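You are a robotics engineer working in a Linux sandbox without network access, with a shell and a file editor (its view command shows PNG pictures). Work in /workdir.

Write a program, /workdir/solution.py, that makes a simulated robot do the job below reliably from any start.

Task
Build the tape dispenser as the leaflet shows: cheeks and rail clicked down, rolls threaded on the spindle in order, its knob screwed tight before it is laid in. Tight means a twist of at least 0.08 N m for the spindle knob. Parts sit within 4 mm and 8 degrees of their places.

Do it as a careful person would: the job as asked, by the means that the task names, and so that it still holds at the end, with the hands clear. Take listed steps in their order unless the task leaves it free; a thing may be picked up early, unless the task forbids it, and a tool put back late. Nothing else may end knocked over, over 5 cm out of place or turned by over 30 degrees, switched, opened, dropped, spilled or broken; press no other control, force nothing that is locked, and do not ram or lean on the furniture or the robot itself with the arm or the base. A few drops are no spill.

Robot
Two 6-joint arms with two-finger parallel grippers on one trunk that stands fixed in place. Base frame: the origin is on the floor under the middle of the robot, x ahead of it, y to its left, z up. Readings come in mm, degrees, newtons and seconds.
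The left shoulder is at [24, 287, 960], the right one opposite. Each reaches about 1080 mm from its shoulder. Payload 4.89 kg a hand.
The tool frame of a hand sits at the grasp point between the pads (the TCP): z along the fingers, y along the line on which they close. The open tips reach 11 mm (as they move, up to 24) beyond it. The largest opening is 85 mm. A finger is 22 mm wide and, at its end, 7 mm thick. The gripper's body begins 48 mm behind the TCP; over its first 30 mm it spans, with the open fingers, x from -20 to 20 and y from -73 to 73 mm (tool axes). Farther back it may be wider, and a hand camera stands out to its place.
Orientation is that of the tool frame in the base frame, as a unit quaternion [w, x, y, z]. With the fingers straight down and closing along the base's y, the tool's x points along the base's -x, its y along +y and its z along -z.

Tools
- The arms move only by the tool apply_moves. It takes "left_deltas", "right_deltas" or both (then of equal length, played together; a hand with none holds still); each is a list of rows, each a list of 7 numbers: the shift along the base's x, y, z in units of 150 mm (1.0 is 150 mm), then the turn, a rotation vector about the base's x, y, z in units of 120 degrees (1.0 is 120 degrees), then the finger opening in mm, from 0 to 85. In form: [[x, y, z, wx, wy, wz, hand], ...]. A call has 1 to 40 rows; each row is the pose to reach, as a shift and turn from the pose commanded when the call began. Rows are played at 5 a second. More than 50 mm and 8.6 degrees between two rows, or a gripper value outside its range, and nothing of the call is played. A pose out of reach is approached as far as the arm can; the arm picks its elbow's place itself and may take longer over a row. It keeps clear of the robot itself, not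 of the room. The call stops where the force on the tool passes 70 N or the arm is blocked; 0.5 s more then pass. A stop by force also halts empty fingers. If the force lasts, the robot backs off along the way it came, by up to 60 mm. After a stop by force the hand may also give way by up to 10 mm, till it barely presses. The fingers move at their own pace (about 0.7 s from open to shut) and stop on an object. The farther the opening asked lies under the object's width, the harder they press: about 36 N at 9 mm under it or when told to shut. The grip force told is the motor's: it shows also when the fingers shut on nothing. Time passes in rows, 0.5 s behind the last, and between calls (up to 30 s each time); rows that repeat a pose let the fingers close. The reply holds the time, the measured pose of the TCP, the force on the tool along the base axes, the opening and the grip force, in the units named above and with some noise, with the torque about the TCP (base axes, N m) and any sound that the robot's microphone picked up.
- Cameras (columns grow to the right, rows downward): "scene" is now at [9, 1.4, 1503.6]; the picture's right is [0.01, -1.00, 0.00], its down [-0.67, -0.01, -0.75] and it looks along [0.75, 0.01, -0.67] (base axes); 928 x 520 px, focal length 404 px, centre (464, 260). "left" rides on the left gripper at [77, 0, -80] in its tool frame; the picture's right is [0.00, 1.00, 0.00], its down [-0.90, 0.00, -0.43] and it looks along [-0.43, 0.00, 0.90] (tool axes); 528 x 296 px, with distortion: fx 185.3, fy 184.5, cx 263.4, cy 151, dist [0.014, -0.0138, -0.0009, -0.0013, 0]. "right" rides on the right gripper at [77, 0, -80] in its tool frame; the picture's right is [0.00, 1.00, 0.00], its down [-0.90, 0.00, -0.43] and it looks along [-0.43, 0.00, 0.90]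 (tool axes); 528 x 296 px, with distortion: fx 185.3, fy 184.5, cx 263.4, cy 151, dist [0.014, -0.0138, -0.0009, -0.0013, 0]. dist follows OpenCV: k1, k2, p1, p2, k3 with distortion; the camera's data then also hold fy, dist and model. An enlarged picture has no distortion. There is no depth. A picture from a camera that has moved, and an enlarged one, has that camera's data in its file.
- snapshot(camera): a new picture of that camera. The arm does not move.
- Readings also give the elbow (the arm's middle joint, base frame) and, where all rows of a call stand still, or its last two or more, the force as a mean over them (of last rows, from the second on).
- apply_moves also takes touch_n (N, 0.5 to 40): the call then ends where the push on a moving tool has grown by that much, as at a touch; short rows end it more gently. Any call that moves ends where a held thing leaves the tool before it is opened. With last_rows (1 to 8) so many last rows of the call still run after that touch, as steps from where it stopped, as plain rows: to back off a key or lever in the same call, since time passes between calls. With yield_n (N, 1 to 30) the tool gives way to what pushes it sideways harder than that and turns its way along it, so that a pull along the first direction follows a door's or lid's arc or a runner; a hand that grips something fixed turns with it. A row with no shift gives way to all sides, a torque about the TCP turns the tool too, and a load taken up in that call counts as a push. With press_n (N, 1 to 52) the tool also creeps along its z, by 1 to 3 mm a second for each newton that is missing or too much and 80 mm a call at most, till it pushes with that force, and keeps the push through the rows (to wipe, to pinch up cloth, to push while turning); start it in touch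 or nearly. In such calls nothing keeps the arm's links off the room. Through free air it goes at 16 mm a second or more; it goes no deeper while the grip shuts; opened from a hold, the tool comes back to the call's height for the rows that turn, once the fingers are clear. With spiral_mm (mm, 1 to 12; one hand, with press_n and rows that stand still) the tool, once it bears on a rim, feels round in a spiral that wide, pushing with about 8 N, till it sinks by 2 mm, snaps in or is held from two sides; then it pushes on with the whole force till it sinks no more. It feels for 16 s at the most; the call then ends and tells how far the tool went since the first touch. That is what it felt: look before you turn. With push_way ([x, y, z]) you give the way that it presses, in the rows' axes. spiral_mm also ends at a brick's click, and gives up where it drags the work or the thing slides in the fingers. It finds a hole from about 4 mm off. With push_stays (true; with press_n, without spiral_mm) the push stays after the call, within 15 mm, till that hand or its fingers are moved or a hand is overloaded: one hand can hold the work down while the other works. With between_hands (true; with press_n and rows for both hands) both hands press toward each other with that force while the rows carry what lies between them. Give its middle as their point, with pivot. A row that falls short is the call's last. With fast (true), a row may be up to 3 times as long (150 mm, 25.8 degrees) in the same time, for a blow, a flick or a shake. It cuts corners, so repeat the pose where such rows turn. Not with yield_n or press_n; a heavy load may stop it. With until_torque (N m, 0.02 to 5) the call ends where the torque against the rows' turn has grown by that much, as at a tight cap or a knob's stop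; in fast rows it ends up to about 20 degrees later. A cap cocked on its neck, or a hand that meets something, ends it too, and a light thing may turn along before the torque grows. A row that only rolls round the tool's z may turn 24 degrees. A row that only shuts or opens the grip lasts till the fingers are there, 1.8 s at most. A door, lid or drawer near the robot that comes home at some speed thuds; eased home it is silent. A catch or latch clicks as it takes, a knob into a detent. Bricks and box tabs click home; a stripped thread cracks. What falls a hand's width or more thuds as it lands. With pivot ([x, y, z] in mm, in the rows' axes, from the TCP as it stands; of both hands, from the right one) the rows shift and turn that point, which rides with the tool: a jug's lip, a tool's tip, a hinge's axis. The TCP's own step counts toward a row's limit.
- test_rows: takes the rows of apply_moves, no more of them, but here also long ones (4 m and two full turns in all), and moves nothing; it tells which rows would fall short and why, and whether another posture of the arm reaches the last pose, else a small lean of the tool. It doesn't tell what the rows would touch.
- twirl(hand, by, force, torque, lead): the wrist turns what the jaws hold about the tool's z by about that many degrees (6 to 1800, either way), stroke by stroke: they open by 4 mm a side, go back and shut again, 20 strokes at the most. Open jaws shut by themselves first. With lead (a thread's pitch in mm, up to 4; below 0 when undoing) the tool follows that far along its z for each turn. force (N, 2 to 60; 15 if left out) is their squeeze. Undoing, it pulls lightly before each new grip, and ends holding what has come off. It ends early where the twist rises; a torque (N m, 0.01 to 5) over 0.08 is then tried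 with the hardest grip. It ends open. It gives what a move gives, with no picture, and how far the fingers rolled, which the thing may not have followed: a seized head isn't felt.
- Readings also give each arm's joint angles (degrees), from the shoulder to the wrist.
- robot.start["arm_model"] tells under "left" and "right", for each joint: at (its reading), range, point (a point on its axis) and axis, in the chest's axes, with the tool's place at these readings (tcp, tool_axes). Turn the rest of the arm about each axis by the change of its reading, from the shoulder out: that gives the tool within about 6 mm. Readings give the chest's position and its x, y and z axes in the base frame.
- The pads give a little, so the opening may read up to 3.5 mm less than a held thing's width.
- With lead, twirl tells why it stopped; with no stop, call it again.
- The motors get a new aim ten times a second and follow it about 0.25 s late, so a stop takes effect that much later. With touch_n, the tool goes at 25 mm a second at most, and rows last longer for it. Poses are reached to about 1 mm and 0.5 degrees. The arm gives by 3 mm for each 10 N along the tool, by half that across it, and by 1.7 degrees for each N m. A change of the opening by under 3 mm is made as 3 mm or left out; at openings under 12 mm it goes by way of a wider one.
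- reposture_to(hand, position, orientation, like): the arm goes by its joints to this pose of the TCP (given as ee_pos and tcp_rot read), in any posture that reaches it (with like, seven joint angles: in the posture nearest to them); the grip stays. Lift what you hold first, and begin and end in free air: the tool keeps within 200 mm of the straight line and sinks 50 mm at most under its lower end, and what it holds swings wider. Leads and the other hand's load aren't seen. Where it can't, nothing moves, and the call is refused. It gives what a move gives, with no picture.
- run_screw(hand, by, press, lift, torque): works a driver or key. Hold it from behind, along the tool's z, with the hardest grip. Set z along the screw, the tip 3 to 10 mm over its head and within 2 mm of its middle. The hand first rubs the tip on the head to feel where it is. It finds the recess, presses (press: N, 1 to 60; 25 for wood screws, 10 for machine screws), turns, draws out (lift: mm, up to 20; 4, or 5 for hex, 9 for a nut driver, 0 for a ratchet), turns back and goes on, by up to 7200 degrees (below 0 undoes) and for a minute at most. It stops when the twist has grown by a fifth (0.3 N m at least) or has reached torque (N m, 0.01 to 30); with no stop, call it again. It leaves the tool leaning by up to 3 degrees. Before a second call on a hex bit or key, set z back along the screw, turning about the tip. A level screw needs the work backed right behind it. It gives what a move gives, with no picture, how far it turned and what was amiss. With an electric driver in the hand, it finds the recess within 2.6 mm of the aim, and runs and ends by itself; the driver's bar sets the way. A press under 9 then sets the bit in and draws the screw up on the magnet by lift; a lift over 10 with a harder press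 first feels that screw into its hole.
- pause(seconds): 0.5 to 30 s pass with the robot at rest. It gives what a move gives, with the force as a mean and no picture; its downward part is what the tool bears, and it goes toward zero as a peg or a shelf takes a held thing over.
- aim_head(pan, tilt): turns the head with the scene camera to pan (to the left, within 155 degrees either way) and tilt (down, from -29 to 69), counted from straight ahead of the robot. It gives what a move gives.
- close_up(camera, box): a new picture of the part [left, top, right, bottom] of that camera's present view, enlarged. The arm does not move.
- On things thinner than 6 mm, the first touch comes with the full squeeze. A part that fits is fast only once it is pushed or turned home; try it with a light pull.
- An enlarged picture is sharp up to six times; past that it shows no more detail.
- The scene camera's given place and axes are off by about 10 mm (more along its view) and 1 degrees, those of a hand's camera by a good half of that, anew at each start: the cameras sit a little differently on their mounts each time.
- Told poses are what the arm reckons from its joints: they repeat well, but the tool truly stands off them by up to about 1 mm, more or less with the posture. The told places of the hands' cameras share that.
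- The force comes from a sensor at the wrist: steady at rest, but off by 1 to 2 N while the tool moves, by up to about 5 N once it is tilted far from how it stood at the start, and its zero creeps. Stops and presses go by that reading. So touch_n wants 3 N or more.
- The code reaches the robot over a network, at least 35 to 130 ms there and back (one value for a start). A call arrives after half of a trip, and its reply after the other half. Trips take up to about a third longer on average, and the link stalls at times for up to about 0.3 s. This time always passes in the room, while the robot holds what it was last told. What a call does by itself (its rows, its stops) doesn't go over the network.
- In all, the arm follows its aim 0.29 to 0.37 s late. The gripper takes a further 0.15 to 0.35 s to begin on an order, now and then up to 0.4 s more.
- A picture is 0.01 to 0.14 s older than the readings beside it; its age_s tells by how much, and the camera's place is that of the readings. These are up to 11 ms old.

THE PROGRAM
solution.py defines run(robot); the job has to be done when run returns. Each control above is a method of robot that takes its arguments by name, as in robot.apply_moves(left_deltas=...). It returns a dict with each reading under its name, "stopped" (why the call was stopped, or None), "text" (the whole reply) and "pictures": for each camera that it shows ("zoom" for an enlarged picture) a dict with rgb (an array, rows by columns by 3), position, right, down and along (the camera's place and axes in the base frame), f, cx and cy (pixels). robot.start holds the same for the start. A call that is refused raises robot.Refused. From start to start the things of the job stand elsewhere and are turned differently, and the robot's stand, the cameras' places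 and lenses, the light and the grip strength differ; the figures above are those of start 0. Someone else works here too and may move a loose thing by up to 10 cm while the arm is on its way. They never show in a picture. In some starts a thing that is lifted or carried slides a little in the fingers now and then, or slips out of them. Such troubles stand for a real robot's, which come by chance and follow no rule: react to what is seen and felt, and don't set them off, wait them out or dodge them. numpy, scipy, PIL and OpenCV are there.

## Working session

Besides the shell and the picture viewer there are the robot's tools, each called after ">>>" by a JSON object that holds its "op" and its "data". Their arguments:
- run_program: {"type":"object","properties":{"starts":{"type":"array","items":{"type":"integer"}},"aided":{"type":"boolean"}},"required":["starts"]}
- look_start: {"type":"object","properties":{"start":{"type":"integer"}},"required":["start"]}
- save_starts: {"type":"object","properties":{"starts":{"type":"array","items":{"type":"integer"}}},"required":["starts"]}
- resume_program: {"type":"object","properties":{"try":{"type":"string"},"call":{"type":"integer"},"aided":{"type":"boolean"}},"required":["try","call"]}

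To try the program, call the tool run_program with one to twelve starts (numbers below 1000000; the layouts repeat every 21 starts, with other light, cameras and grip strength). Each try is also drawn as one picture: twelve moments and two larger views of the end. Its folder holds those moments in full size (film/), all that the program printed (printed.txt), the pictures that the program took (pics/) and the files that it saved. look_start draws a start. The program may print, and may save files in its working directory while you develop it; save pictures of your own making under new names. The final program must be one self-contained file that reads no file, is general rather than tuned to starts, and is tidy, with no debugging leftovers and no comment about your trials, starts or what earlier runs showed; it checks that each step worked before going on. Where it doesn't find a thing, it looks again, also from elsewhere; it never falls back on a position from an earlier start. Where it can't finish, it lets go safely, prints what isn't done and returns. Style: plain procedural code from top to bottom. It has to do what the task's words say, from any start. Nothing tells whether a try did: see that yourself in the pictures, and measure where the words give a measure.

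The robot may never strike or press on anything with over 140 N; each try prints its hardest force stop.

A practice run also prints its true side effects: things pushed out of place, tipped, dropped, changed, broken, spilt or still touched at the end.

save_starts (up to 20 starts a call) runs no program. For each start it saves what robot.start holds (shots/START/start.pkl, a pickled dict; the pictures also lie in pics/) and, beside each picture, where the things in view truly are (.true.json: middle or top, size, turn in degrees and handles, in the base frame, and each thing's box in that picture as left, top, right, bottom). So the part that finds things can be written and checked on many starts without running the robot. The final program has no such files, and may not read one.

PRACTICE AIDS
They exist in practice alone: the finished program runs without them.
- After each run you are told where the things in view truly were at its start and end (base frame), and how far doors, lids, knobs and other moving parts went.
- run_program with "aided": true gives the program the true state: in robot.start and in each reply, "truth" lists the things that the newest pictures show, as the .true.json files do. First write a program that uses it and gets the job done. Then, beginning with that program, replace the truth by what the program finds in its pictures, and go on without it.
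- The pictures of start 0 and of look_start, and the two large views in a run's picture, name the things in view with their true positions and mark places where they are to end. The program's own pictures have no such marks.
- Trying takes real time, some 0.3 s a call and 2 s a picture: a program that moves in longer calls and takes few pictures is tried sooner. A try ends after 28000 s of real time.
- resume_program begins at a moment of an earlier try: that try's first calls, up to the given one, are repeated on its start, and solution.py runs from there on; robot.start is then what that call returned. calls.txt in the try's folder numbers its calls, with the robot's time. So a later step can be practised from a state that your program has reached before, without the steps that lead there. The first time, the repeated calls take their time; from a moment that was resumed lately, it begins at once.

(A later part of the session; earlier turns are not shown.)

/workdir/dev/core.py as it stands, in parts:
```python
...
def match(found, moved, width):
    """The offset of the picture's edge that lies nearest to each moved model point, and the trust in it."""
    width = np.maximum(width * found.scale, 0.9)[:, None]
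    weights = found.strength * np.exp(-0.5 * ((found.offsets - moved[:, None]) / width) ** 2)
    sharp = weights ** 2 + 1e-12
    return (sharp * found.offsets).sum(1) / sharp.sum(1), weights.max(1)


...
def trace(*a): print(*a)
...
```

```bash
cd /workdir && cat src/70_grasp.py
```

```text
# ---------------------------------------------------------------- choosing grasps

FINGER_PLAY = 18.0
STAND_OFF = 75.0
GIVE = 0.45
SPINS = np.array([turn(Z, yaw) for yaw in range(0, 360, 15)])
ROUND = SPINS[:12, :3, 0]
# lines on which the fingers can close: a point between the pads, the line's direction, the width there
PINCHES = {
    "cheek": [((0, 0, 15), X, 54), ((13, 0, 26), Z, 52), ((-13, 0, 26), Z, 52), ((0, 0, 27), Y, 14)],
    "rail": [((x, 0, 12), way, width) for x in (-33, 0, 33) for way, width in ((Z, 24), (Y, 14))],
    "end of cheek": [((0, 0, z), X, 54) for z in (2, 28)] + [((x, 0, 26), Z, 52) for x in (-24, -19, 19, 24)],
    "end of rail": [((x, 0, 12), way, width) for x in (-41, 41) for way, width in ((Z, 24), (Y, 14))],
    "roll": [((0, 0, ROLL_HEIGHT / 2), way, 44) for way in ROUND],
    "knob": [((0, 0, 27), way, 36) for way in ROUND],
    "spindle": [((0, 0, z), way, 28) for way in ROUND for z in (70, 105, 115)],
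    "rolls": [((0, 0, FLANGE_TOP + 3 * ROLL_HEIGHT), way, 44) for way in ROUND],
}


def pinch(point, approach, closing, width, tilt, depth, across=0.0):
    """A grasp that comes along `approach`, tilted about the closing line, with a point `depth` behind the tips."""
    frame = shift(*point)
    frame[:3, :3] = np.column_stack([np.cross(closing, approach), closing, approach])
    return SimpleNamespace(hold=frame @ turn(Y, tilt) @ shift(-across, 0, depth - tip_reach(width)),
                           width=width, opening=min(width + FINGER_PLAY, 85), tilt=tilt)


def fingertips_on(point, tool):
    """A tool pose, turned as the given one, in which the lowest edge of the shut fingertips bears on a point."""
    edge = np.clip(-8 * tool[2, :2], -1, 1) * [9, 5]
    return shift(*point - tool[:3, 3]) @ tool @ shift(*-edge, -tip_reach(0))


def grasps_from_above(kind, pose, pinches, tilts):
    """Grasps, in a thing's frame, that keep the fingertips just off the level on which it rests.
    They close level, unless the thing lies askew."""
    down, floor, grasps = -pose[2, :3], lowest_of(kind, pose), []
    for (point, way, width), sign, tilt in product(pinches, (1, -1), tilts):
        slant = abs(way @ down)
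        if slant < (0.13 if np.abs(down).max() > 0.99 or SHAPES[kind][0].round else 0.7):
            rise = place(pose, point)[2] - floor - slant * (width / 2 + 12)
            across = -tilt / 7.5 if rise < 18 else 0.0
            spare = rise - 1.5 - (11 - abs(across)) * abs(np.sin(np.radians(tilt)))
            depth = np.clip(spare / max(np.cos(np.radians(tilt)), 0.1), 3, 10)
            grasps.append(pinch(point, unit(down - (down @ way) * way), sign * way, width, tilt, depth, across))
    return grasps


def ease(job, hand, tools, opening, lift, near):
    """How well an arm can come to each tool pose and go from it, along the fingers and straight up: below zero
    not at all, then up to 1 with more room and less stretch. The things named in `near` need only be missed."""
    ways = np.stack([tools, backed(tools, 25), backed(tools, 50), raised(tools, lift / 2), raised(tools, lift)], 1)
    rating = np.minimum(joint_room(joints_for(hand, ways)).reshape(len(ways), -1).min(1) / 20, 1)
    for skip, least, plenty in ((near, 4, 16), ((), 0.5, 1.5)):
        good = rating > 0
        if good.any():
            clear = clearance(job, hand, ways[good], opening, None, skip, True)
            rating[good] = np.minimum(rating[good], (clear.reshape(good.sum(), -1).min(1) - least) / (plenty - least))
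    return rating


def rate_grasps(job, hand, pose, grasps, lift, near):
    ratings = np.full(len(grasps), -1.0)
    for opening in {grasp.opening for grasp in grasps}:
        which = [index for index, grasp in enumerate(grasps) if grasp.opening == opening]
        ratings[which] = ease(job, hand, pose @ np.array([grasps[index].hold for index in which]), opening, lift, near)
    return ratings


def plan_carry(job, name, grasps, goals, lift, host, hands=HANDS):
    """Ways to carry a thing to one of some goal poses with one grasp, the best first.
    Of grasps that differ only by a turn of the thing, just the handiest one is tried."""
    plans, pose, middle = [], job.things[name], middle_of(kind_of(name))
    gone = supposing(job, things={name: None})
    for hand in hands:
        picking, tried = rate_grasps(job, hand, pose, grasps, 30, (name, "table", "base")), set()
        for index in np.argsort(-picking)[:np.sum(picking > 0)]:
            grasp = grasps[index]
            sort = (grasp.tilt, grasp.width, round(grasp.hold[2, 3]), round(np.linalg.norm(grasp.hold[:3, 3] - middle)))
            if sort not in tried:
                tried.add(sort)
                placing = ease(gone, hand, goals @ grasp.hold, grasp.width + FINGER_PLAY, lift, (host, "table"))
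                joints = joints_for(hand, goals @ grasp.hold) - joints_for(hand, pose @ grasp.hold)
                worth = np.minimum(placing, picking[index]) - np.nan_to_num(np.abs(joints).sum(1)) / 2500
                worth += waver(job) - abs(grasp.tilt) / 600
                plans += [SimpleNamespace(hand=hand, grasp=grasp, goal=goal, worth=value)
                          for goal, value in zip(goals[placing > 0], worth[placing > 0])]
    return sorted(plans, key=lambda plan: -plan.worth)


def best(plans):
    return max(plans, key=lambda plan: plan.worth, default=None)


# ---------------------------------------------------------------- taking things and letting them go

def open_to(job, hand, opening):
    if abs(job.asked[hand] - min(opening, 85)) > 1:
        set_fingers(job, hand, opening)


def stand_off(job, hand, tool):
    """The farthest pose behind a grasp that the arm can take, from where its camera sees the thing."""
    poses = np.array([backed(tool, distance) for distance in np.arange(STAND_OFF, 49, -12.5)])
    free = clearance(job, hand, poses, job.opening[hand]) > 4
    return poses[free.argmax() if free.any() else -1]


def move_in(job, hand, tool):
    """Brings open fingers to a grasp along their own direction, and stops at a touch."""
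    entry = backed(tool, min(45, apart(job.tool[hand], tool)[0]))
    follow(job, hand, np.concatenate([straight(job.tool[hand], entry), straight(entry, tool)]), 8, touch_n=7)


def reach_for(job, hand, name, grasp):
    """Puts the open fingers round a thing, looking at it on the way and again when they are there."""
    open_to(job, hand, grasp.opening)
    travel(job, hand, stand_off(job, hand, job.things[name] @ grasp.hold))
    look_again(job, hand, name)
    move_in(job, hand, job.things[name] @ grasp.hold)
    if look_again(job, hand, name) > 2:
        move_in(job, hand, job.things[name] @ grasp.hold)


def shut_on(job, hand, name, grasp):
    """Shuts the fingers on a thing that they straddle. A single roll is a card tube and is held lightly."""
    set_fingers(job, hand, grasp.width - (4 if name in ROLLS else 14))
    gap = job.opening[hand]
    if abs(gap - grasp.width) > 5 or is_empty(job, hand):
        open_to(job, hand, max(gap + 10, grasp.opening))
        raise Setback(f"the fingers closed to {gap:.0f} mm at the {name}")


def is_empty(job, hand):
    return job.opening[hand] < job.asked[hand] + 1.3


def grip(job, hand, name, grasp, pose):
    """Makes a thing between the fingers the hand's load; the pads centre it."""
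    seen = inverse(job.tool[hand]) @ pose
    shut_on(job, hand, name, grasp)
    job.load[hand] = SimpleNamespace(name=name, grip=shift(y=inverse(grasp.hold)[1, 3] - seen[1, 3]) @ seen,
                                     width=grasp.width)
    job.things.pop(name, None)


def take(job, hand, name, grasp):
    reach_for(job, hand, name, grasp)
    grip(job, hand, name, grasp, job.things[name])
    glide(job, hand, raised(job.tool[hand], 25), 10)


def held_pose(job, hand):
    return job.tool[hand] @ job.load[hand].grip


def tool_for(job, hand, pose):
    """The tool pose that brings a hand's load to a pose."""
    return pose @ inverse(job.load[hand].grip)


def check_load(job, hand):
    if is_empty(job, hand):
        raise Setback(f"the {job.load[hand].name} slipped out of the {hand} hand")


def slide_of(job, hand, views, reach, swing=0):
    """One guess at how a held thing has slid between the pads and swung about the closing line, with its worth.
    What the pictures hardly show, such as a move along the line of sight, is taken to be small."""
    load, tool, pose = job.load[hand], job.tool[hand], held_pose(job, hand)
    freedom, middle = np.zeros((6, 4)), shift(*middle_of(kind_of(load.name)))
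    freedom[:3, :3], freedom[3:, 3] = tool[:3, :3], tool[:3, 1]
    pads = shift(z=tip_reach(load.width) - 6)
    rough = fit(job, views, load.name, tool @ pads @ turn(Y, swing) @ inverse(pads) @ load.grip, reach, freedom)
    found = fit(job, views, load.name, rough.pose, 2, freedom)
    seen = freedom.T @ np.concatenate(step_between(pose @ middle, found.pose @ middle))
    if not found.sightings or np.linalg.norm(seen[:3]) > 23:
        return 0.0, pose
    rates = np.vstack([edges.rates * (edges.trust / edges.scale)[:, None] for edges in found.sightings])
    shown = 30 * len(found.sightings) * rates.T @ rates / len(rates)
    x, _, z = np.radians((inverse(pads) @ load.grip @ middle)[:3, 3])
    unusual = np.array([[1, 0, 0, -z], [0, 1, 0, 0], [0, 0, 1, x], [0, 0, 0, 1]]) / 2
    slide = np.zeros(4)
    for _ in range(4):
        slide = np.linalg.solve(shown + unusual.T @ unusual * 4 / (4 + np.sum((unusual @ slide) ** 2)), shown @ seen)
    doubt = min(np.linalg.norm(unusual @ slide) / 80, 0.09) + (seen - slide) @ shown @ (seen - slide) / 100
    centre = shift(*(pose @ middle)[:3, 3])
    return found.support - doubt, centre @ nudge(freedom @ slide) @ inverse(centre) @ pose


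def look_at_load(job, hand, cameras):
    """Finds how a held thing sits in the hand. After a setback it may have swung far round between the pads."""
    check_load(job, hand)
    load = job.load[hand]
    views = [picture_of(job, camera, kind_of(load.name), held_pose(job, hand), 10) for camera in cameras]
    worth, pose = max([slide_of(job, hand, views, reach) for reach in (3, 6, 10, 15)], key=lambda guess: guess[0])
    if worth < 0.47 and job.setbacks:
        guesses = [(worth, pose)] + [slide_of(job, hand, views, 7, swing) for swing in (-50, -35, -20, 20, 35, 50)]
        worth, pose = max(guesses, key=lambda guess: guess[0] + colour_merit(job, views[0], load.name, guess[1]) / 3)
    keep(job, load.name, views[0], held_pose(job, hand), pose, views[1:])
    trace("in hand", load.name, *cameras, round(worth, 2), round(job.opening[hand], 1),
          np.round(np.ravel(step_between(load.grip @ shift(*middle_of(kind_of(load.name))), inverse(job.tool[hand]) @ pose @ shift(*middle_of(kind_of(load.name))))), 1)[[0, 1, 2, 4]])
    load.grip = inverse(job.tool[hand]) @ pose


def let_go(job, hand):
    """Opens the fingers and draws them back."""
    job.load[hand] = None
    open_to(job, hand, job.opening[hand] + FINGER_PLAY)
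    glide(job, hand, backed(job.tool[hand], 50), 12)


def feel_to(job, hand, tool, touch):
    """Moves the tool straight to a pose till the force on it grows by `touch`. Tells whether it did."""
    poses = paced(straight(job.tool[hand], tool), 4.5)
    for batch in np.array_split(poses, len(poses) // 39 + 1):
        stopped = send(job, hand, [*batch, batch[-1]], touch_n=touch)["stopped"]
        if stopped and "as much as was asked" not in stopped:
            raise Setback(f"the {hand} arm was stopped: {stopped}")
        if stopped:
            return True
    return False


def height_over(job, hand, goal):
    """How far the middle of a hand's load is above its place in a goal pose."""
    middle = middle_of(kind_of(job.load[hand].name))
    return place(held_pose(job, hand), middle)[2] - place(goal, middle)[2]


def lower(job, hand, goal):
    """Lowers the load straight to a pose till it touches, and returns how high above the pose it does."""
    touched = feel_to(job, hand, raised(tool_for(job, hand, goal), -7), 4)
    check_load(job, hand)
    trace("touch", touched, round(height_over(job, hand, goal), 1))
    return height_over(job, hand, goal) if touched else -np.inf


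def upward_force(job, hand):
    return note(job, job.robot.pause(seconds=0.5))[hand + "_contact_force"][2]


def press(job, hand, force, **options):
    """Pushes straight down till the wrist reads a force."""
    send(job, hand, [job.tool[hand]] * 10, press_n=float(force), push_way=[0, 0, -1], **options)
    say(job, hand, job.tool[hand], f"press {force:.0f}")


def bear(job, hand, force):
    """Raises or lowers the springy arm, which is in touch, so that the wrist reads about this force."""
    for _ in range(2):
        send(job, hand, [raised(job.tool[hand], GIVE * (upward_force(job, hand) - force))] * 3)


# ---------------------------------------------------------------- handing over

def grippers_apart(first, second):
    """The gap between two open grippers at their grasps of one thing, the second also on its way there."""
    own, other = [gripper_balls(round(grasp.opening)) for grasp in (first, second)]
    coming = np.array([backed(second.hold, distance) for distance in (0, 20, 45)])
    gaps = cdist(place(first.hold, own[:, :3]), place(coming, other[:, :3]).reshape(-1, 3))
    return (gaps - own[:, 3:] - np.tile(other[:, 3], 3)).min()


def meeting_place(job, name, giver, first, second):
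    """A pose of a thing, low over the table, at which both hands can hold it; None if there is none."""
    taker, kind = OTHER[giver], kind_of(name)
    across = unit(first.hold[:3, 2] - second.hold[:3, 2]) * (1 if giver == "right" else -1)
    up = -unit(first.hold[:3, 2] + second.hold[:3, 2])
    level = np.eye(4)
    level[:3, :3] = np.cross(across, up), across, up
    turns = np.array([turn(Z, yaw) @ turn(Y, pitch) @ turn(X, roll) @ level @ shift(*-middle_of(kind))
                      for yaw, pitch, roll in product(range(-60, 61, 20), (0, -25), (0, -20, 20))])
    turns = turns[np.maximum((turns @ first.hold)[:, 2, 2], (turns @ second.hold)[:, 2, 2]) < UPWARD]
    spots = np.vstack([grid((-220, 0), (-520, 520), 55, height) for height in (60, 95, 140, 190)])
    spots = place(job.things["table"], spots)
    spots = spots[(np.abs(spots[:, 1]) < 260) & (room_at(job, spots) > 55)]
    poses = np.tile(turns, (len(spots), 1, 1))
    poses[:, :3, 3] += np.repeat(spots, len(turns), 0)
    room = np.min([joint_room(joints_for(hand, backed(poses @ grasp.hold, distance)))
                   for hand, grasp in ((giver, first), (taker, second)) for distance in (0, STAND_OFF)], 0)
    below = np.minimum(room_at(job, spots * [1, 1, 0] + TABLE_HEIGHT * Z, ("table",)),
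                       inset_of(place(inverse(job.things["table"]), spots)) - 75)
    worth = np.minimum(room, 20) + np.repeat(np.minimum(below, 60) / 5 - (spots[:, 2] - TABLE_HEIGHT) / 8, len(turns))
    order = np.argsort(-np.where(room > 3, worth, -np.inf))[:np.sum(room > 3)]
    for batch in np.array_split(order[:1800], 30):
        for hand, grasp in ((giver, first), (taker, second)):
            for distance in (0, STAND_OFF):
                tools = backed(poses[batch] @ grasp.hold, distance)
                batch = batch[clearance(job, hand, tools, grasp.opening, None, (name,), True) > 20]
        for pose in poses[batch[:8]]:
            waiting = supposing(job, tool={giver: pose @ first.hold}, opening={giver: first.width})
            tools = np.array([backed(pose @ second.hold, distance) for distance in (0, STAND_OFF)])
            if clearance(waiting, taker, tools, second.opening, None, (name,)).min() > 3:
                return pose
    return None


def hand_over(job, giver, grasp, meeting):
    taker, name = OTHER[giver], job.load[giver].name
    open_to(job, taker, grasp.opening)
    travel(job, giver, tool_for(job, giver, meeting))
    travel(job, taker, stand_off(job, taker, meeting @ grasp.hold))
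    look_at_load(job, giver, [giver, taker])
    move_in(job, taker, held_pose(job, giver) @ grasp.hold)
    grip(job, taker, name, grasp, held_pose(job, giver))
    let_go(job, giver)
    park(job, giver)
```

```bash
cd /workdir && cat src/90_run.py src/75_arrange.py
```

```text
# ---------------------------------------------------------------- the whole job

ATTEMPTS = 5


def withdraw(job, hand):
    """Takes a hand out from among the parts, wherever a setback left it. A load that is held back stays there."""
    load = job.load[hand]
    if load and feel_to(job, hand, raised(job.tool[hand], 15), 9):
        job.things[load.name], job.load[hand] = held_pose(job, hand), None
    if job.load[hand] or job.tool[hand][2, 3] > TABLE_HEIGHT + 220:
        return
    if job.reply[hand + "_finger_force"] > 5 and job.opening[hand] > 3:
        open_to(job, hand, job.opening[hand] + FINGER_PLAY)
    ways = [straight(job.tool[hand], end, 10) for end in (backed(job.tool[hand], 50), raised(job.tool[hand], 50))]
    way = max(ways, key=lambda way: np.minimum(clearance(job, hand, way, job.opening[hand]), 10).sum())
    follow(job, hand, way, 10, touch_n=15)


def free_hands(job):
    """Brings the hands back empty after a setback."""
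    note(job, job.robot.pause(seconds=1.5))
    for hand in HANDS:
        if job.load[hand] and is_empty(job, hand):
            job.last_seen[job.load[hand].name], job.load[hand] = job.tool[hand][:3, 3], None
    for hand in sorted(HANDS, key=lambda hand: bool(job.load[hand])):
        withdraw(job, hand)
    for hand in sorted(HANDS, key=lambda hand: bool(job.load[hand])):
        if job.load[hand]:
            set_down(job, hand)
        park(job, hand)


def persist(job, step, *names):
    """Does a step, with a few more tries after setbacks. Tells whether it got done."""
    job.setbacks, job.girth, job.cramped = 0, 0.0, False
    for attempt in range(ATTEMPTS):
        try:
            if attempt and step is not survey:
                free_hands(job)
            if step not in (survey, free_hands):
                take_stock(job)
            step(job, *names)
            return True
        except Exception as trouble:
            print(f"Setback: {trouble}.")
            checkpoint(job, trouble)
            job.setbacks += 1
    return False


def begin(robot):
    job = SimpleNamespace(robot=robot, tool={}, opening={}, asked=dict.fromkeys(HANDS, 85.0), load=dict.fromkeys(HANDS),
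                          things={}, mounts={}, lenses=robot.start["pictures"], clutter=None, loose=list(PARTS),
                          seats={}, last_seen={}, setbacks=0, headroom=0.0, girth=0.0, cramped=False, clicks=0, knob_turns=0.0,
                          chance=np.random.default_rng(0))
    note(job, robot.start)
    return job


STEPS = [("find the parts", survey), ("have the base within reach", draw_base),
         *[(f"click {name} down", mount, name) for name in CHEEKS + ["rail"]],
         *[(f"thread {name} on", thread_roll, name) for name in ROLLS],
         ("screw the knob tight", screw_knob), ("lay the spindle in", lay_in)]


def run(robot):
    job, left = begin(robot), list(STEPS)
    while left and persist(job, *left[0][1:]):
        checkpoint(job, left[0][0])
        left.pop(0)
    if len(left) < len(STEPS) and not persist(job, free_hands):
        print("The hands could not be brought clear.")
    print("Not done: " + ", ".join(title for title, *_ in left) + "." if left else "The tape dispenser is built.")
    checkpoint(job, "end")
# ---------------------------------------------------------------- making room

def grasps_of(job, name, pose):
    """Grasps by which a loose part can be carried. Rolls lift the spindle along only once the knob is on."""
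    kind = kind_of(name)
    if name == "spindle" and "knob" not in job.loose:
        return grasps_from_above(kind, pose, PINCHES["rolls"], range(-90, 91, 15))
    pinches = PINCHES[kind]
    if name == "spindle":
        stack = FLANGE_TOP + ROLL_HEIGHT * sum(roll not in job.loose for roll in ROLLS)
        pinches = [(point, way, width) for point, way, width in pinches if point[2] > stack + 18]
    grasps = grasps_from_above(kind, pose, pinches, range(-60, 61, 15))
    if job.cramped:
        narrow = grasps_from_above(kind, pose, pinches + PINCHES.get("end of " + kind, []), range(-42, 43, 7))
        grasps += [SimpleNamespace(**dict(vars(grasp), opening=grasp.width + 7)) for grasp in narrow]
    return grasps


def free_spots(job, name, near):
    """A few spots on the table, in easy reach of both hands, with room round them for a thing and the fingers."""
    local = grid((-230, 50), (-480, 480), 20)
    spots = place(job.things["table"], local)
    room = room_at(job, spots + 12 * Z, ("table", name)) - np.ptp(bounds_of(kind_of(name)), axis=0).max() / 2
    stretch = np.linalg.norm(spots[:, None, :2] - SHOULDER[:2] * [[1, 1], [1, -1]], axis=2)
    worth = (np.minimum(room, 70) / 70 + np.minimum(inset_of(local), 140) / 200 - np.maximum(stretch.max(1) - 760, 0) / 300
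             - np.maximum(480 - stretch.min(1), 0) / 200 - np.linalg.norm(spots[:, :2] - near[:2], axis=1) / 2500)
    worth, chosen = np.where(room > 8, worth, -np.inf), []
    while len(chosen) < 6 and worth.max() > -np.inf:
        chosen.append(spots[worth.argmax()])
        worth[np.linalg.norm(spots - chosen[-1], axis=1) < 65] = -np.inf
    return chosen


def ways_to_rest(job, name):
    """The handy ways to set a part down, the handiest first. Rolls would fall off a lying spindle without its knob."""
    kind = kind_of(name)
    count = 1 if name == "spindle" and "knob" in job.loose and ROLLS[0] not in job.loose else 2
    return [settled(kind, way) for way, _ in RESTS[kind][:count]]


def poses_at(spots, way):
    return np.array([shift(*spot) @ spin @ way for spot in spots for spin in SPINS[::2]]).reshape(-1, 4, 4)


def put(job, hand, goal):
    """Sets the load down on the table."""
    name = job.load[hand].name
    travel(job, hand, tool_for(job, hand, raised(goal, 35)))
    look_at_load(job, hand, [hand])
    glide(job, hand, tool_for(job, hand, raised(goal, 30)))
    if lower(job, hand, goal) == -np.inf:
        raise Setback(f"the {name} found nothing to stand on")
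    job.things[name] = goal
    let_go(job, hand)
    park(job, hand)


def set_down(job, hand):
    """Gets rid of a load at the nearest free spot; if need be, just as it hangs under upright fingers."""
    load, here = job.load[hand], held_pose(job, hand)
    spots = free_spots(job, load.name, here[:3, 3])
    ways = ways_to_rest(job, load.name)
    if load.name != "spindle":
        ways += [settled(kind_of(load.name), turn(X, 180) @ way) for way in ways]
    for rise, way in [*product((0, 8), ways), (8, settled(kind_of(load.name), DOWN @ load.grip))]:
        goals = poses_at(spots, way)
        rating = ease(job, hand, raised(goals, rise) @ inverse(load.grip), load.width + FINGER_PLAY, 35, ("table",))
        if rating.max(initial=0) > 0:
            distance, angle = apart(here, goals)
            worth = rating - distance / 800 - angle / 300 + waver(job, len(goals))
            return put(job, hand, goals[np.where(rating > 0, worth, -np.inf).argmax()])
    raise Setback(f"there is no place for the {load.name}")


def plan_moving(job, name, helps):
    """A way to take a part to a free spot. Returns one that `helps` the job on, if there is one."""
    pose, plans = job.things[name], []
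    spots = free_spots(job, name, pose[:3, 3])
    for way in ways_to_rest(job, name):
        grasps = grasps_of(job, name, pose)
        if way[2, :3] @ pose[2, :3] < 0.99:
            grasps += grasps_of(job, name, way)
        tried = []
        for plan in plan_carry(job, name, grasps, poses_at(spots, way), 35, "table") if spots and grasps else []:
            marks = place(plan.goal, [(0, 0, 0), (0, 0, 60), (0 if SHAPES[kind_of(name)][0].round else 60, 0, 0)])
            if len(tried) < 6 and all(np.abs(marks - other).max() > 45 for other in tried):
                tried.append(marks)
                if helps(supposing(job, things={name: plan.goal})):
                    return plan
                if np.abs(place(plan.goal, [0, 0, 60]) - place(pose, [0, 0, 60])).max() > 40:
                    plans.append(plan)
    return plans[0] if plans else None


def plan_drawing_out(job, name):
    """How the shut fingertips, laid on top of a cheek or the rail, can draw it to a more open place; None if not."""
    pose, kind, gone = job.things[name], kind_of(name), without(job, [name])
    points = place(pose, skin(kind, 9.0)[0])
    if kind not in SEATS or points[:, 2].max() > TABLE_HEIGHT + 26:
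        return None
    top, plans = np.append(centre_of(job, name)[:2], points[:, 2].max()), []
    tips = np.array([fingertips_on(top, spin @ turn(Y, tilt) @ DOWN) for spin in SPINS for tilt in range(-50, 51, 25)])
    starts = {hand: ease(job, hand, raised(tips, 3), 0, 30, (name, "table")) for hand in HANDS}
    for move in np.vstack([ring(60, 0, 25), ring(100, 0, 30)]):
        rooms = [room_at(gone, points + share * move, ("table",)).min() for share in np.linspace(0, 1, 8)]
        if min(rooms) > min(rooms[0], 6) - 1 and inset_of(place(inverse(job.things["table"]), top + move)) > 70:
            for hand in HANDS:
                ratings = np.minimum(starts[hand], ease(gone, hand, shift(*move + 3 * Z) @ tips, 0, 30, ("table",)))
                worth = ratings.max() + (min(rooms[-1], 60) - np.linalg.norm((top + move)[:2]) / 3) / 60 + waver(job)
                if ratings.max() > 0:
                    plans.append(SimpleNamespace(hand=hand, tips=tips[ratings.argmax()], move=shift(*move), worth=worth))
    return best(plans)


def draw_out(job, name, plan):
    hand, hold = plan.hand, inverse(job.things[name]) @ plan.tips
    trace("move: draw out", name, hand, np.round(plan.move[:2, 3]), np.round(plan.tips[:3, 2], 2))
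    open_to(job, hand, 0)
    travel(job, hand, stand_off(job, hand, plan.tips))
    look_again(job, hand, name)
    tips = job.things[name] @ hold
    move_in(job, hand, raised(tips, 8))
    free = upward_force(job, hand)
    if not feel_to(job, hand, raised(tips, -5), 4):
        raise Setback(f"the fingertips missed the {name}")
    follow(job, hand, straight(job.tool[hand], plan.move @ job.tool[hand]), 5, press_n=max(free + 6, 1), push_way=[0, 0, -1])
    say(job, hand, job.tool[hand], "drawn")
    job.things[name] = plan.move @ job.things[name]
    glide(job, hand, raised(job.tool[hand], 30))
    open_to(job, hand, 60)
    check_on(job, name)
    park(job, hand)


def move_aside(job, name, helps, waiting=()):
    """Carries a part to a free spot, or draws it out if the fingers can't get round it."""
    plan = arrange(job, [name], lambda job: plan_moving(job, name, helps) or plan_drawing_out(job, name), (*waiting, name))
    if hasattr(plan, "tips"):
        return draw_out(job, name, plan)
    trace("move aside", name, plan.hand, plan.grasp.tilt, np.round(plan.goal[:3, 3]), np.round(plan.goal[2, :3]))
    take(job, plan.hand, name, plan.grasp)
    put(job, plan.hand, plan.goal)


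def arrange(job, names, planner, waiting=()):
    """Returns a planner's plan for a part and its host. While there is none, a part that is in the way is moved
    off, or else the part itself is brought to a handier place. Parts that are `waiting` for this stay put."""
    moves = 0
    for _ in range(6):
        missing = [name for name in names if name not in job.things]
        if missing:
            raise Setback(f"the {missing[0]} is nowhere to be seen")
        plan = planner(job)
        if plan:
            return plan
        gaps = {other: min(distance_to(kind_of(name), job.things[name], centre_of(job, other)[None])[0] for name in names)
                for other in job.loose if other in job.things and other not in (*names, *waiting, "base")}
        others = [other for other in sorted(gaps, key=gaps.get) if gaps[other] < 260]
        if others and planner(without(job, others)):
            count = next(count for count in range(1, len(others) + 1) if planner(without(job, others[:count])))
            move_aside(job, others[count - 1], lambda job: planner(without(job, others[:count - 1])), (*waiting, *names))
        elif names[0] not in waiting and moves < 2:
            move_aside(job, names[0], lambda job: planner(without(job, others)), waiting)
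            moves += 1
        elif not job.cramped:
            job.cramped = True
        else:
            break
    for name in names:
        check_on(job, name)
    raise Setback(f"there is no way to handle the {names[0]}")
```

```bash
cd /workdir && python - <<'E'
import re,glob,numpy as np
rows=[]
for f in sorted(glob.glob('runs/03[0-9]_*/trace.txt')):
    for l in open(f):
        m=re.match(r'(\d+) look (.*?) \[\s*(\S+)\s+(\S+)\s*\] \[\s*(\S+)\s+(\S+)\s*\] (\S+)',l)
        if m:
            mv=np.array([float(m[3]),float(m[4])]); sh=np.array([float(m[5]),float(m[6])])
            rows.append((np.linalg.norm(mv*sh),f.split('/')[1],m[1],m[2],mv,sh,m[7]))
print(len(rows))
for r in sorted(rows,key=lambda r:-r[0])[:25]: print(round(r[0],1),*r[1:])
print('low merit')
for r in sorted(rows,key=lambda r:float(r[-1]))[:12]: print(round(r[0],1),*r[1:])
E
```

```text
732
30.6 036_start37 37 base [30.3  4. ] [1. 1.] 0.23
29.6 036_start37 49 base [28.1 -9.2] [1. 1.] 0.22
14.6 034_start6 113 rail [15.5  0.5] [0.94 0.99] 0.5
10.5 036_start37 51 base [  0.4 -10.6] [0.99 0.99] 0.41
6.8 036_start36 113 rail [-7.4 -0.1] [0.92 0.96] 0.45
6.1 036_start36 76 cheek two [4.2 4.9] [0.93 0.95] 0.32
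5.2 036_start36 39 cheek one [ 4.5 -3.3] [0.93 0.93] 0.51
5.0 034_start6 395 spindle [-5.4 -1.1] [0.91 0.93] 0.29
5.0 036_start36 176 spindle [-4.3 -3.5] [0.88 0.92] 0.35
3.9 034_start6 115 rail [-14.    0.1] [0.28 0.92] 0.58
3.4 033_start5 112 rail [ 3.1 -2.6] [0.82 0.86] 0.08
3.1 034_start6 216 roll yellow [-3.4 -1.6] [0.83 0.85] 0.45
3.1 036_start36 226 roll green [-3.4  1.3] [0.85 0.85] 0.55
3.0 033_start5 205 roll orange [-1.9 -3. ] [0.85 0.85] 0.28
2.9 036_start36 270 spindle [3.4 0.9] [0.83 0.84] 0.28
2.9 036_start23 77 cheek two [-2.5 -2.8] [0.66 0.85] 0.46
2.7 036_start23 38 cheek one [-2.2  2.4] [0.83 0.84] 0.47
2.5 034_start8 175 roll pink [-2.1 -2.2] [0.83 0.83] 0.23
2.5 036_start36 233 spindle [-2.8  1.1] [0.83 0.83] 0.29
2.4 036_start37 231 roll yellow [-2.5  1.5] [0.82 0.82] 0.24
2.4 034_start0 212 spindle [ 0.3 -2.9] [0.58 0.82] 0.42
2.3 034_start13 275 roll teal [3.5 2.6] [0.24 0.83] 0.55
2.3 034_start6 198 roll orange [-2.9  0. ] [0.79 0.82] 0.63
2.3 036_start35 135 base [ 2.3 -1.8] [0.76 0.82] 0.38
2.3 036_start36 33 base [-3.2  0.5] [0.7  0.83] 0.46
low merit
3.4 033_start5 112 rail [ 3.1 -2.6] [0.82 0.86] 0.08
1.0 033_start10 316 spindle [-1.2  0.5] [0.8 0.8] 0.1
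1.2 034_start6 328 spindle [ 1.5 -0. ] [0.8 0.8] 0.1
1.6 034_start6 205 spindle [-2.  -0.3] [0.81 0.81] 0.12
0.2 034_start6 397 spindle [-0.  -0.3] [0.8 0.8] 0.12
0.2 033_start10 321 base [-0.2 -0.2] [0.39 0.8 ] 0.15
0.2 034_start13 365 spindle [-0.2  0.1] [0.8 0.8] 0.15
0.0 036_start39 184 roll orange [-1.8  0. ] [0.02 0.8 ] 0.16
1.8 036_start39 202 roll yellow [-1.5 -1.6] [0.81 0.81] 0.16
0.6 034_start6 306 spindle [ 0.7 -0.1] [0.79 0.8 ] 0.17
0.5 034_start13 239 roll yellow [ 0.3 -0.5] [0.77 0.8 ] 0.18
0.9 036_start32 323 spindle [-1.1  0. ] [0.8 0.8] 0.18
```

```bash
cd /workdir && cat src/10_head.py src/20_shapes.py
```

```text
"""Builds the tape dispenser: cheeks, rail, rolls, knob, then the spindle is laid in.

Lengths are in mm and angles in degrees. A pose is a 4 x 4 matrix in the robot's base frame.
`job` holds all that is known: the last readings, where things lie and what the hands hold.
"""
from functools import lru_cache
from itertools import product
from types import SimpleNamespace

import cv2
import numpy as np
from scipy import ndimage
from scipy.optimize import least_squares, linear_sum_assignment
from scipy.spatial.distance import cdist
from scipy.spatial.transform import Rotation

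HANDS = ("left", "right")
OTHER = {"left": "right", "right": "left"}
X, Y, Z = np.eye(3)


class Setback(Exception):
    """A step did not work out; the text says why."""


def supposing(job, **changes):
    """The job as it would be with some items of its tables changed; None takes a thing off the table."""
    trial = SimpleNamespace(**{key: {**value, **changes[key]} if key in changes else value
                               for key, value in vars(job).items()})
    trial.things = {name: pose for name, pose in trial.things.items() if pose is not None}
    return trial


def without(job, names):
    return supposing(job, things=dict.fromkeys(names))


def waver(job, count=None):
    """Added to the worth of choices after a setback, so that the same thing isn't tried over and over."""
    return job.chance.uniform(0, 0.3 * min(job.setbacks, 2), count)


# ---------------------------------------------------------------- poses

def unit(vectors):
    vectors = np.asarray(vectors, float)
    return vectors / np.maximum(np.linalg.norm(vectors, axis=-1, keepdims=True), 1e-9)


def shift(x=0.0, y=0.0, z=0.0):
    pose = np.eye(4)
    pose[:3, 3] = x, y, z
    return pose


def turn(axis, degrees=1.0):
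    pose = np.eye(4)
    pose[:3, :3] = cv2.Rodrigues(np.radians(degrees) * np.asarray(axis, float))[0]
    return pose


def nudge(six):
    """The pose for three shifts and a rotation vector."""
    return shift(*six[:3]) @ turn(six[3:])


def backed(tools, distance):
    return tools @ shift(z=-distance)


def raised(poses, height):
    return shift(z=height) @ poses


def inverse(pose):
    return np.linalg.inv(pose)


def place(pose, points):
    """Points carried by a pose, or by each of many poses."""
    turned = np.asarray(points, float) @ np.swapaxes(pose[..., :3, :3], -1, -2)
    return turned + (pose[..., None, :3, 3] if pose.ndim > 2 else pose[:3, 3])


def step_between(start, end):
    """Shift and rotation vector, along the base axes, that lead from one pose to another."""
    rotation = Rotation.from_matrix(end[..., :3, :3] @ np.swapaxes(start[..., :3, :3], -1, -2))
    return end[..., :3, 3] - start[..., :3, 3], rotation.as_rotvec(degrees=True)


def apart(start, end):
    """Distance and angle between two poses."""
    return [np.linalg.norm(step, axis=-1) for step in step_between(start, end)]


def straight(start, end, spacing=5.0):
    """Poses on the straight way from one pose to another."""
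    move, spin = step_between(start, end)
    count = int(max(np.linalg.norm(move), 3 * np.linalg.norm(spin)) / spacing) + 2
    shares = np.linspace(0, 1, count)[:, None]
    poses = np.tile(start, (count, 1, 1))
    poses[:, :3, :3] = Rotation.from_rotvec(shares * spin, degrees=True).as_matrix() @ start[:3, :3]
    poses[:, :3, 3] += shares * move
    return poses


# ---------------------------------------------------------------- shapes

def prism(outline, low, high, frame=np.eye(4), plain=False):
    """An outline in x and y, drawn out along z. A plain solid lacks the thing's own colour."""
    outline = np.array(outline, float)
    return SimpleNamespace(outline=outline, round=False, frame=frame, plain=plain,
                           low=np.append(outline.min(0), low), high=np.append(outline.max(0), high))


def block(xs, ys, zs, frame=np.eye(4), plain=False):
    return prism([(xs[0], ys[0]), (xs[1], ys[0]), (xs[1], ys[1]), (xs[0], ys[1])], *zs, frame, plain)


def lathe(outline, frame=np.eye(4), plain=False):
    """An outline of (radius, height) points, turned round z."""
    outline = np.array(outline, float)
    radius, top = outline.max(0)
    return SimpleNamespace(outline=outline, round=True, frame=frame, plain=plain,
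                           low=np.array([-radius, -radius, outline[:, 1].min()]),
                           high=np.array([radius, radius, top]))


def carried(solid, pose, plain=False):
    return SimpleNamespace(**dict(vars(solid), frame=pose @ solid.frame, plain=solid.plain or plain))


ROLLS = ["roll pink", "roll orange", "roll yellow", "roll green", "roll teal", "roll purple"]
CHEEKS = ["cheek one", "cheek two"]
LEAFLETS = ["leaflet one", "leaflet two"]
PARTS = ["base", "spindle", *CHEEKS, "rail", "knob", *ROLLS]
TABLE_HEIGHT = 740.0
BASE_TOP = 20.5
PEG_HEIGHT = 10.5
PEGS = [(-59.25, -6), (-59.25, 26), (59.25, -6), (59.25, 26), (-30, -33), (30, -33)]
SEATS = {"cheek": [shift(x, 10, BASE_TOP) @ turn(Z, 90) for x in (-59.25, 59.25)],
         "rail": [shift(0, -33, BASE_TOP)]}
ROLL_HEIGHT = 15.0
FLANGE_TOP = 33.0
BARREL_TOP = 125.5
STUD_TOP = 138.0
CRADLE = shift(-79.25, 10, BASE_TOP + 36) @ turn(Y, 90)
LEAN = turn(Y, 28) @ turn(Z, -90) @ turn(X, 90)
CHEEK_SIDE = [(27, 0), (27, 30), (17, 52), (9.5, 52), (6.5, 47.3), (6.5, 30)]
SPINDLE_FOOT = [(0, 0), (18, 0), (18, 11), (5.8, 11), (5.8, 29), (19, 29), (19, FLANGE_TOP)]
KNOB_OUTLINE = [(0, 0), (19, 0), (19, 4), (5.8, 4), (5.8, 22), (18.2, 22), (18.2, 32), (0, 33)]
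SHAPES = {
    "table": [block((-300, 300), (-600, 600), (-30, 0))],
    "wall": [block((300, 400), (-1500, 1500), (-100, 1500))],
    "leaflet": [block((-210, 210), (0, 297), (-2, 0), LEAN), block((0, 190), (-210, 210), (0, 2))],
    "base": [block((-95, 95), (-45, 45), (4, BASE_TOP)), block((-92, 92), (-42, 42), (0, 4), plain=True)]
    + [lathe([(0, 0), (2.9, 0), (2.9, PEG_HEIGHT), (0, PEG_HEIGHT)], shift(*peg, BASE_TOP), True) for peg in PEGS],
    "cheek": [prism(CHEEK_SIDE + [(-x, z) for x, z in CHEEK_SIDE[::-1]], -7, 7, turn(X, 90))],
    "rail": [block((-45, 45), (-7, 7), (0, 24))],
    "roll": [lathe([(inner, 0), (outer, 0), (outer, ROLL_HEIGHT), (inner, ROLL_HEIGHT)], plain=inner < 15)
             for inner, outer in ((14.8, 16.2), (16.2, 22))],
    "spindle": [lathe(SPINDLE_FOOT + [(14.1, FLANGE_TOP), (14.1, 122.3), (12, BARREL_TOP), (0, BARREL_TOP)]),
                lathe([(0, BARREL_TOP), (2.8, BARREL_TOP), (2.8, STUD_TOP - 1), (0, STUD_TOP)], plain=True)],
    "knob": [lathe(KNOB_OUTLINE)],
}
FURNITURE = {"table": np.eye(4), "wall": np.eye(4), LEAFLETS[0]: shift(72, 250), LEAFLETS[1]: shift(72, -300)}
SHAPES["desk"] = SHAPES["table"] + [carried(solid, FURNITURE[name]) for name in LEAFLETS for solid in SHAPES["leaflet"]]
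STANDING, LYING, ON_END, UPENDED = np.eye(4), turn(X, 90), turn(Y, 90), turn(X, 180)
# the ways in which a thing can rest, each with the turn about the upright after which it looks the same
RESTS = {"base": [(STANDING, 360)],
         "cheek": [(LYING, 360), (STANDING, 180), (UPENDED, 180), (ON_END, 360)],
         "rail": [(LYING, 180), (STANDING, 180), (ON_END, 180)],
         "roll": [(STANDING, 1), (LYING, 180)],
         "spindle": [(STANDING, 1), (LYING, 360)],
         "knob": [(STANDING, 1), (LYING, 360), (UPENDED, 1)]}


def kind_of(name):
    """Things are named by their kind and, if there are several, a second word: "roll pink"."""
    return name.split()[0]


def outline_distance(outline, points, on_axis):
    """Signed distance from flat points to a closed outline; a side on the turning axis is no surface."""
    start, side = outline, np.roll(outline, -1, 0) - outline
    dx, dy = points[:, :1] - start[:, 0], points[:, 1:] - start[:, 1]
    share = np.clip((dx * side[:, 0] + dy * side[:, 1]) / (side ** 2).sum(1), 0, 1)
    distance = np.hypot(dx - share * side[:, 0], dy - share * side[:, 1])
    if on_axis:
        distance = distance[:, (start[:, 0] > 0) | (side[:, 0] != 0)]
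    crossed = ((dy >= 0) != (dy >= side[:, 1])) & ((dx * side[:, 1] - dy * side[:, 0]) * side[:, 1] < 0)
    return np.where(crossed.sum(1) % 2, -1, 1) * distance.min(1)


def distance_to(kind, pose, points, exact_within=30.0):
    """Signed distance from points to a thing; farther off, its solids' boxes stand in for it."""
    nearest = np.full(len(points), np.inf)
    for solid in SHAPES[kind]:
        local = place(inverse(pose @ solid.frame), points)
        beyond = np.maximum(solid.low - local, local - solid.high)
        distance = np.sqrt((np.maximum(beyond, 0) ** 2).sum(1))
        close = distance < exact_within
        if solid.round:
            flat = np.column_stack([np.hypot(*local[close, :2].T), local[close, 2]])
            distance[close] = outline_distance(solid.outline, flat, True)
        else:
            across, along = outline_distance(solid.outline, local[close, :2], False), beyond[close, 2]
            distance[close] = (np.hypot(np.maximum(across, 0), np.maximum(along, 0))
                               + np.minimum(np.maximum(across, along), 0))
        nearest = np.minimum(nearest, distance)
    return nearest


def along_line(start, end, spacing):
    count = max(1, round(np.linalg.norm(np.subtract(end, start)) / spacing))
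    return np.array(start) + np.outer((np.arange(count) + 0.5) / count, np.subtract(end, start))


def ring(radius, height, spacing):
    angles = np.linspace(0, 2 * np.pi, max(6, round(2 * np.pi * radius / spacing)), endpoint=False)
    return np.column_stack([radius * np.cos(angles), radius * np.sin(angles), np.full(len(angles), height)])


@lru_cache(None)
def skin(kind, spacing):
    """Points all over a thing's surface, and which of them have the thing's own colour."""
    points, coloured = [], []
    for solid in SHAPES[kind]:
        sides = zip(solid.outline, np.roll(solid.outline, -1, 0))
        rim = np.vstack([solid.outline] + [along_line(start, end, spacing) for start, end in sides])
        if solid.round:
            local = np.vstack([ring(radius, height, spacing) for radius, height in rim if radius > 0])
        else:
            xs, ys, zs = [np.linspace(low, high, int((high - low) / spacing) + 2)
                          for low, high in zip(solid.low, solid.high)]
            face = np.array(list(product(xs, ys)))
            face = face[outline_distance(solid.outline, face, False) < 0]
            local = np.array([(*p, z) for z in zs for p in rim] + [(*p, z) for z in zs[[0, -1]] for p in face])
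        points.append(place(solid.frame, local))
        coloured.append(np.full(len(local), not solid.plain))
    return np.vstack(points), np.concatenate(coloured)


@lru_cache(None)
def bounds_of(kind):
    """The lowest and the highest corner of the box round a thing."""
    corners = np.vstack([place(solid.frame, list(product(*zip(solid.low, solid.high)))) for solid in SHAPES[kind]])
    return np.array([corners.min(0), corners.max(0)])


def middle_of(kind):
    return bounds_of(kind).mean(0)


def lowest_of(kind, pose):
    return place(pose, skin(kind, 5.0)[0])[:, 2].min()
```

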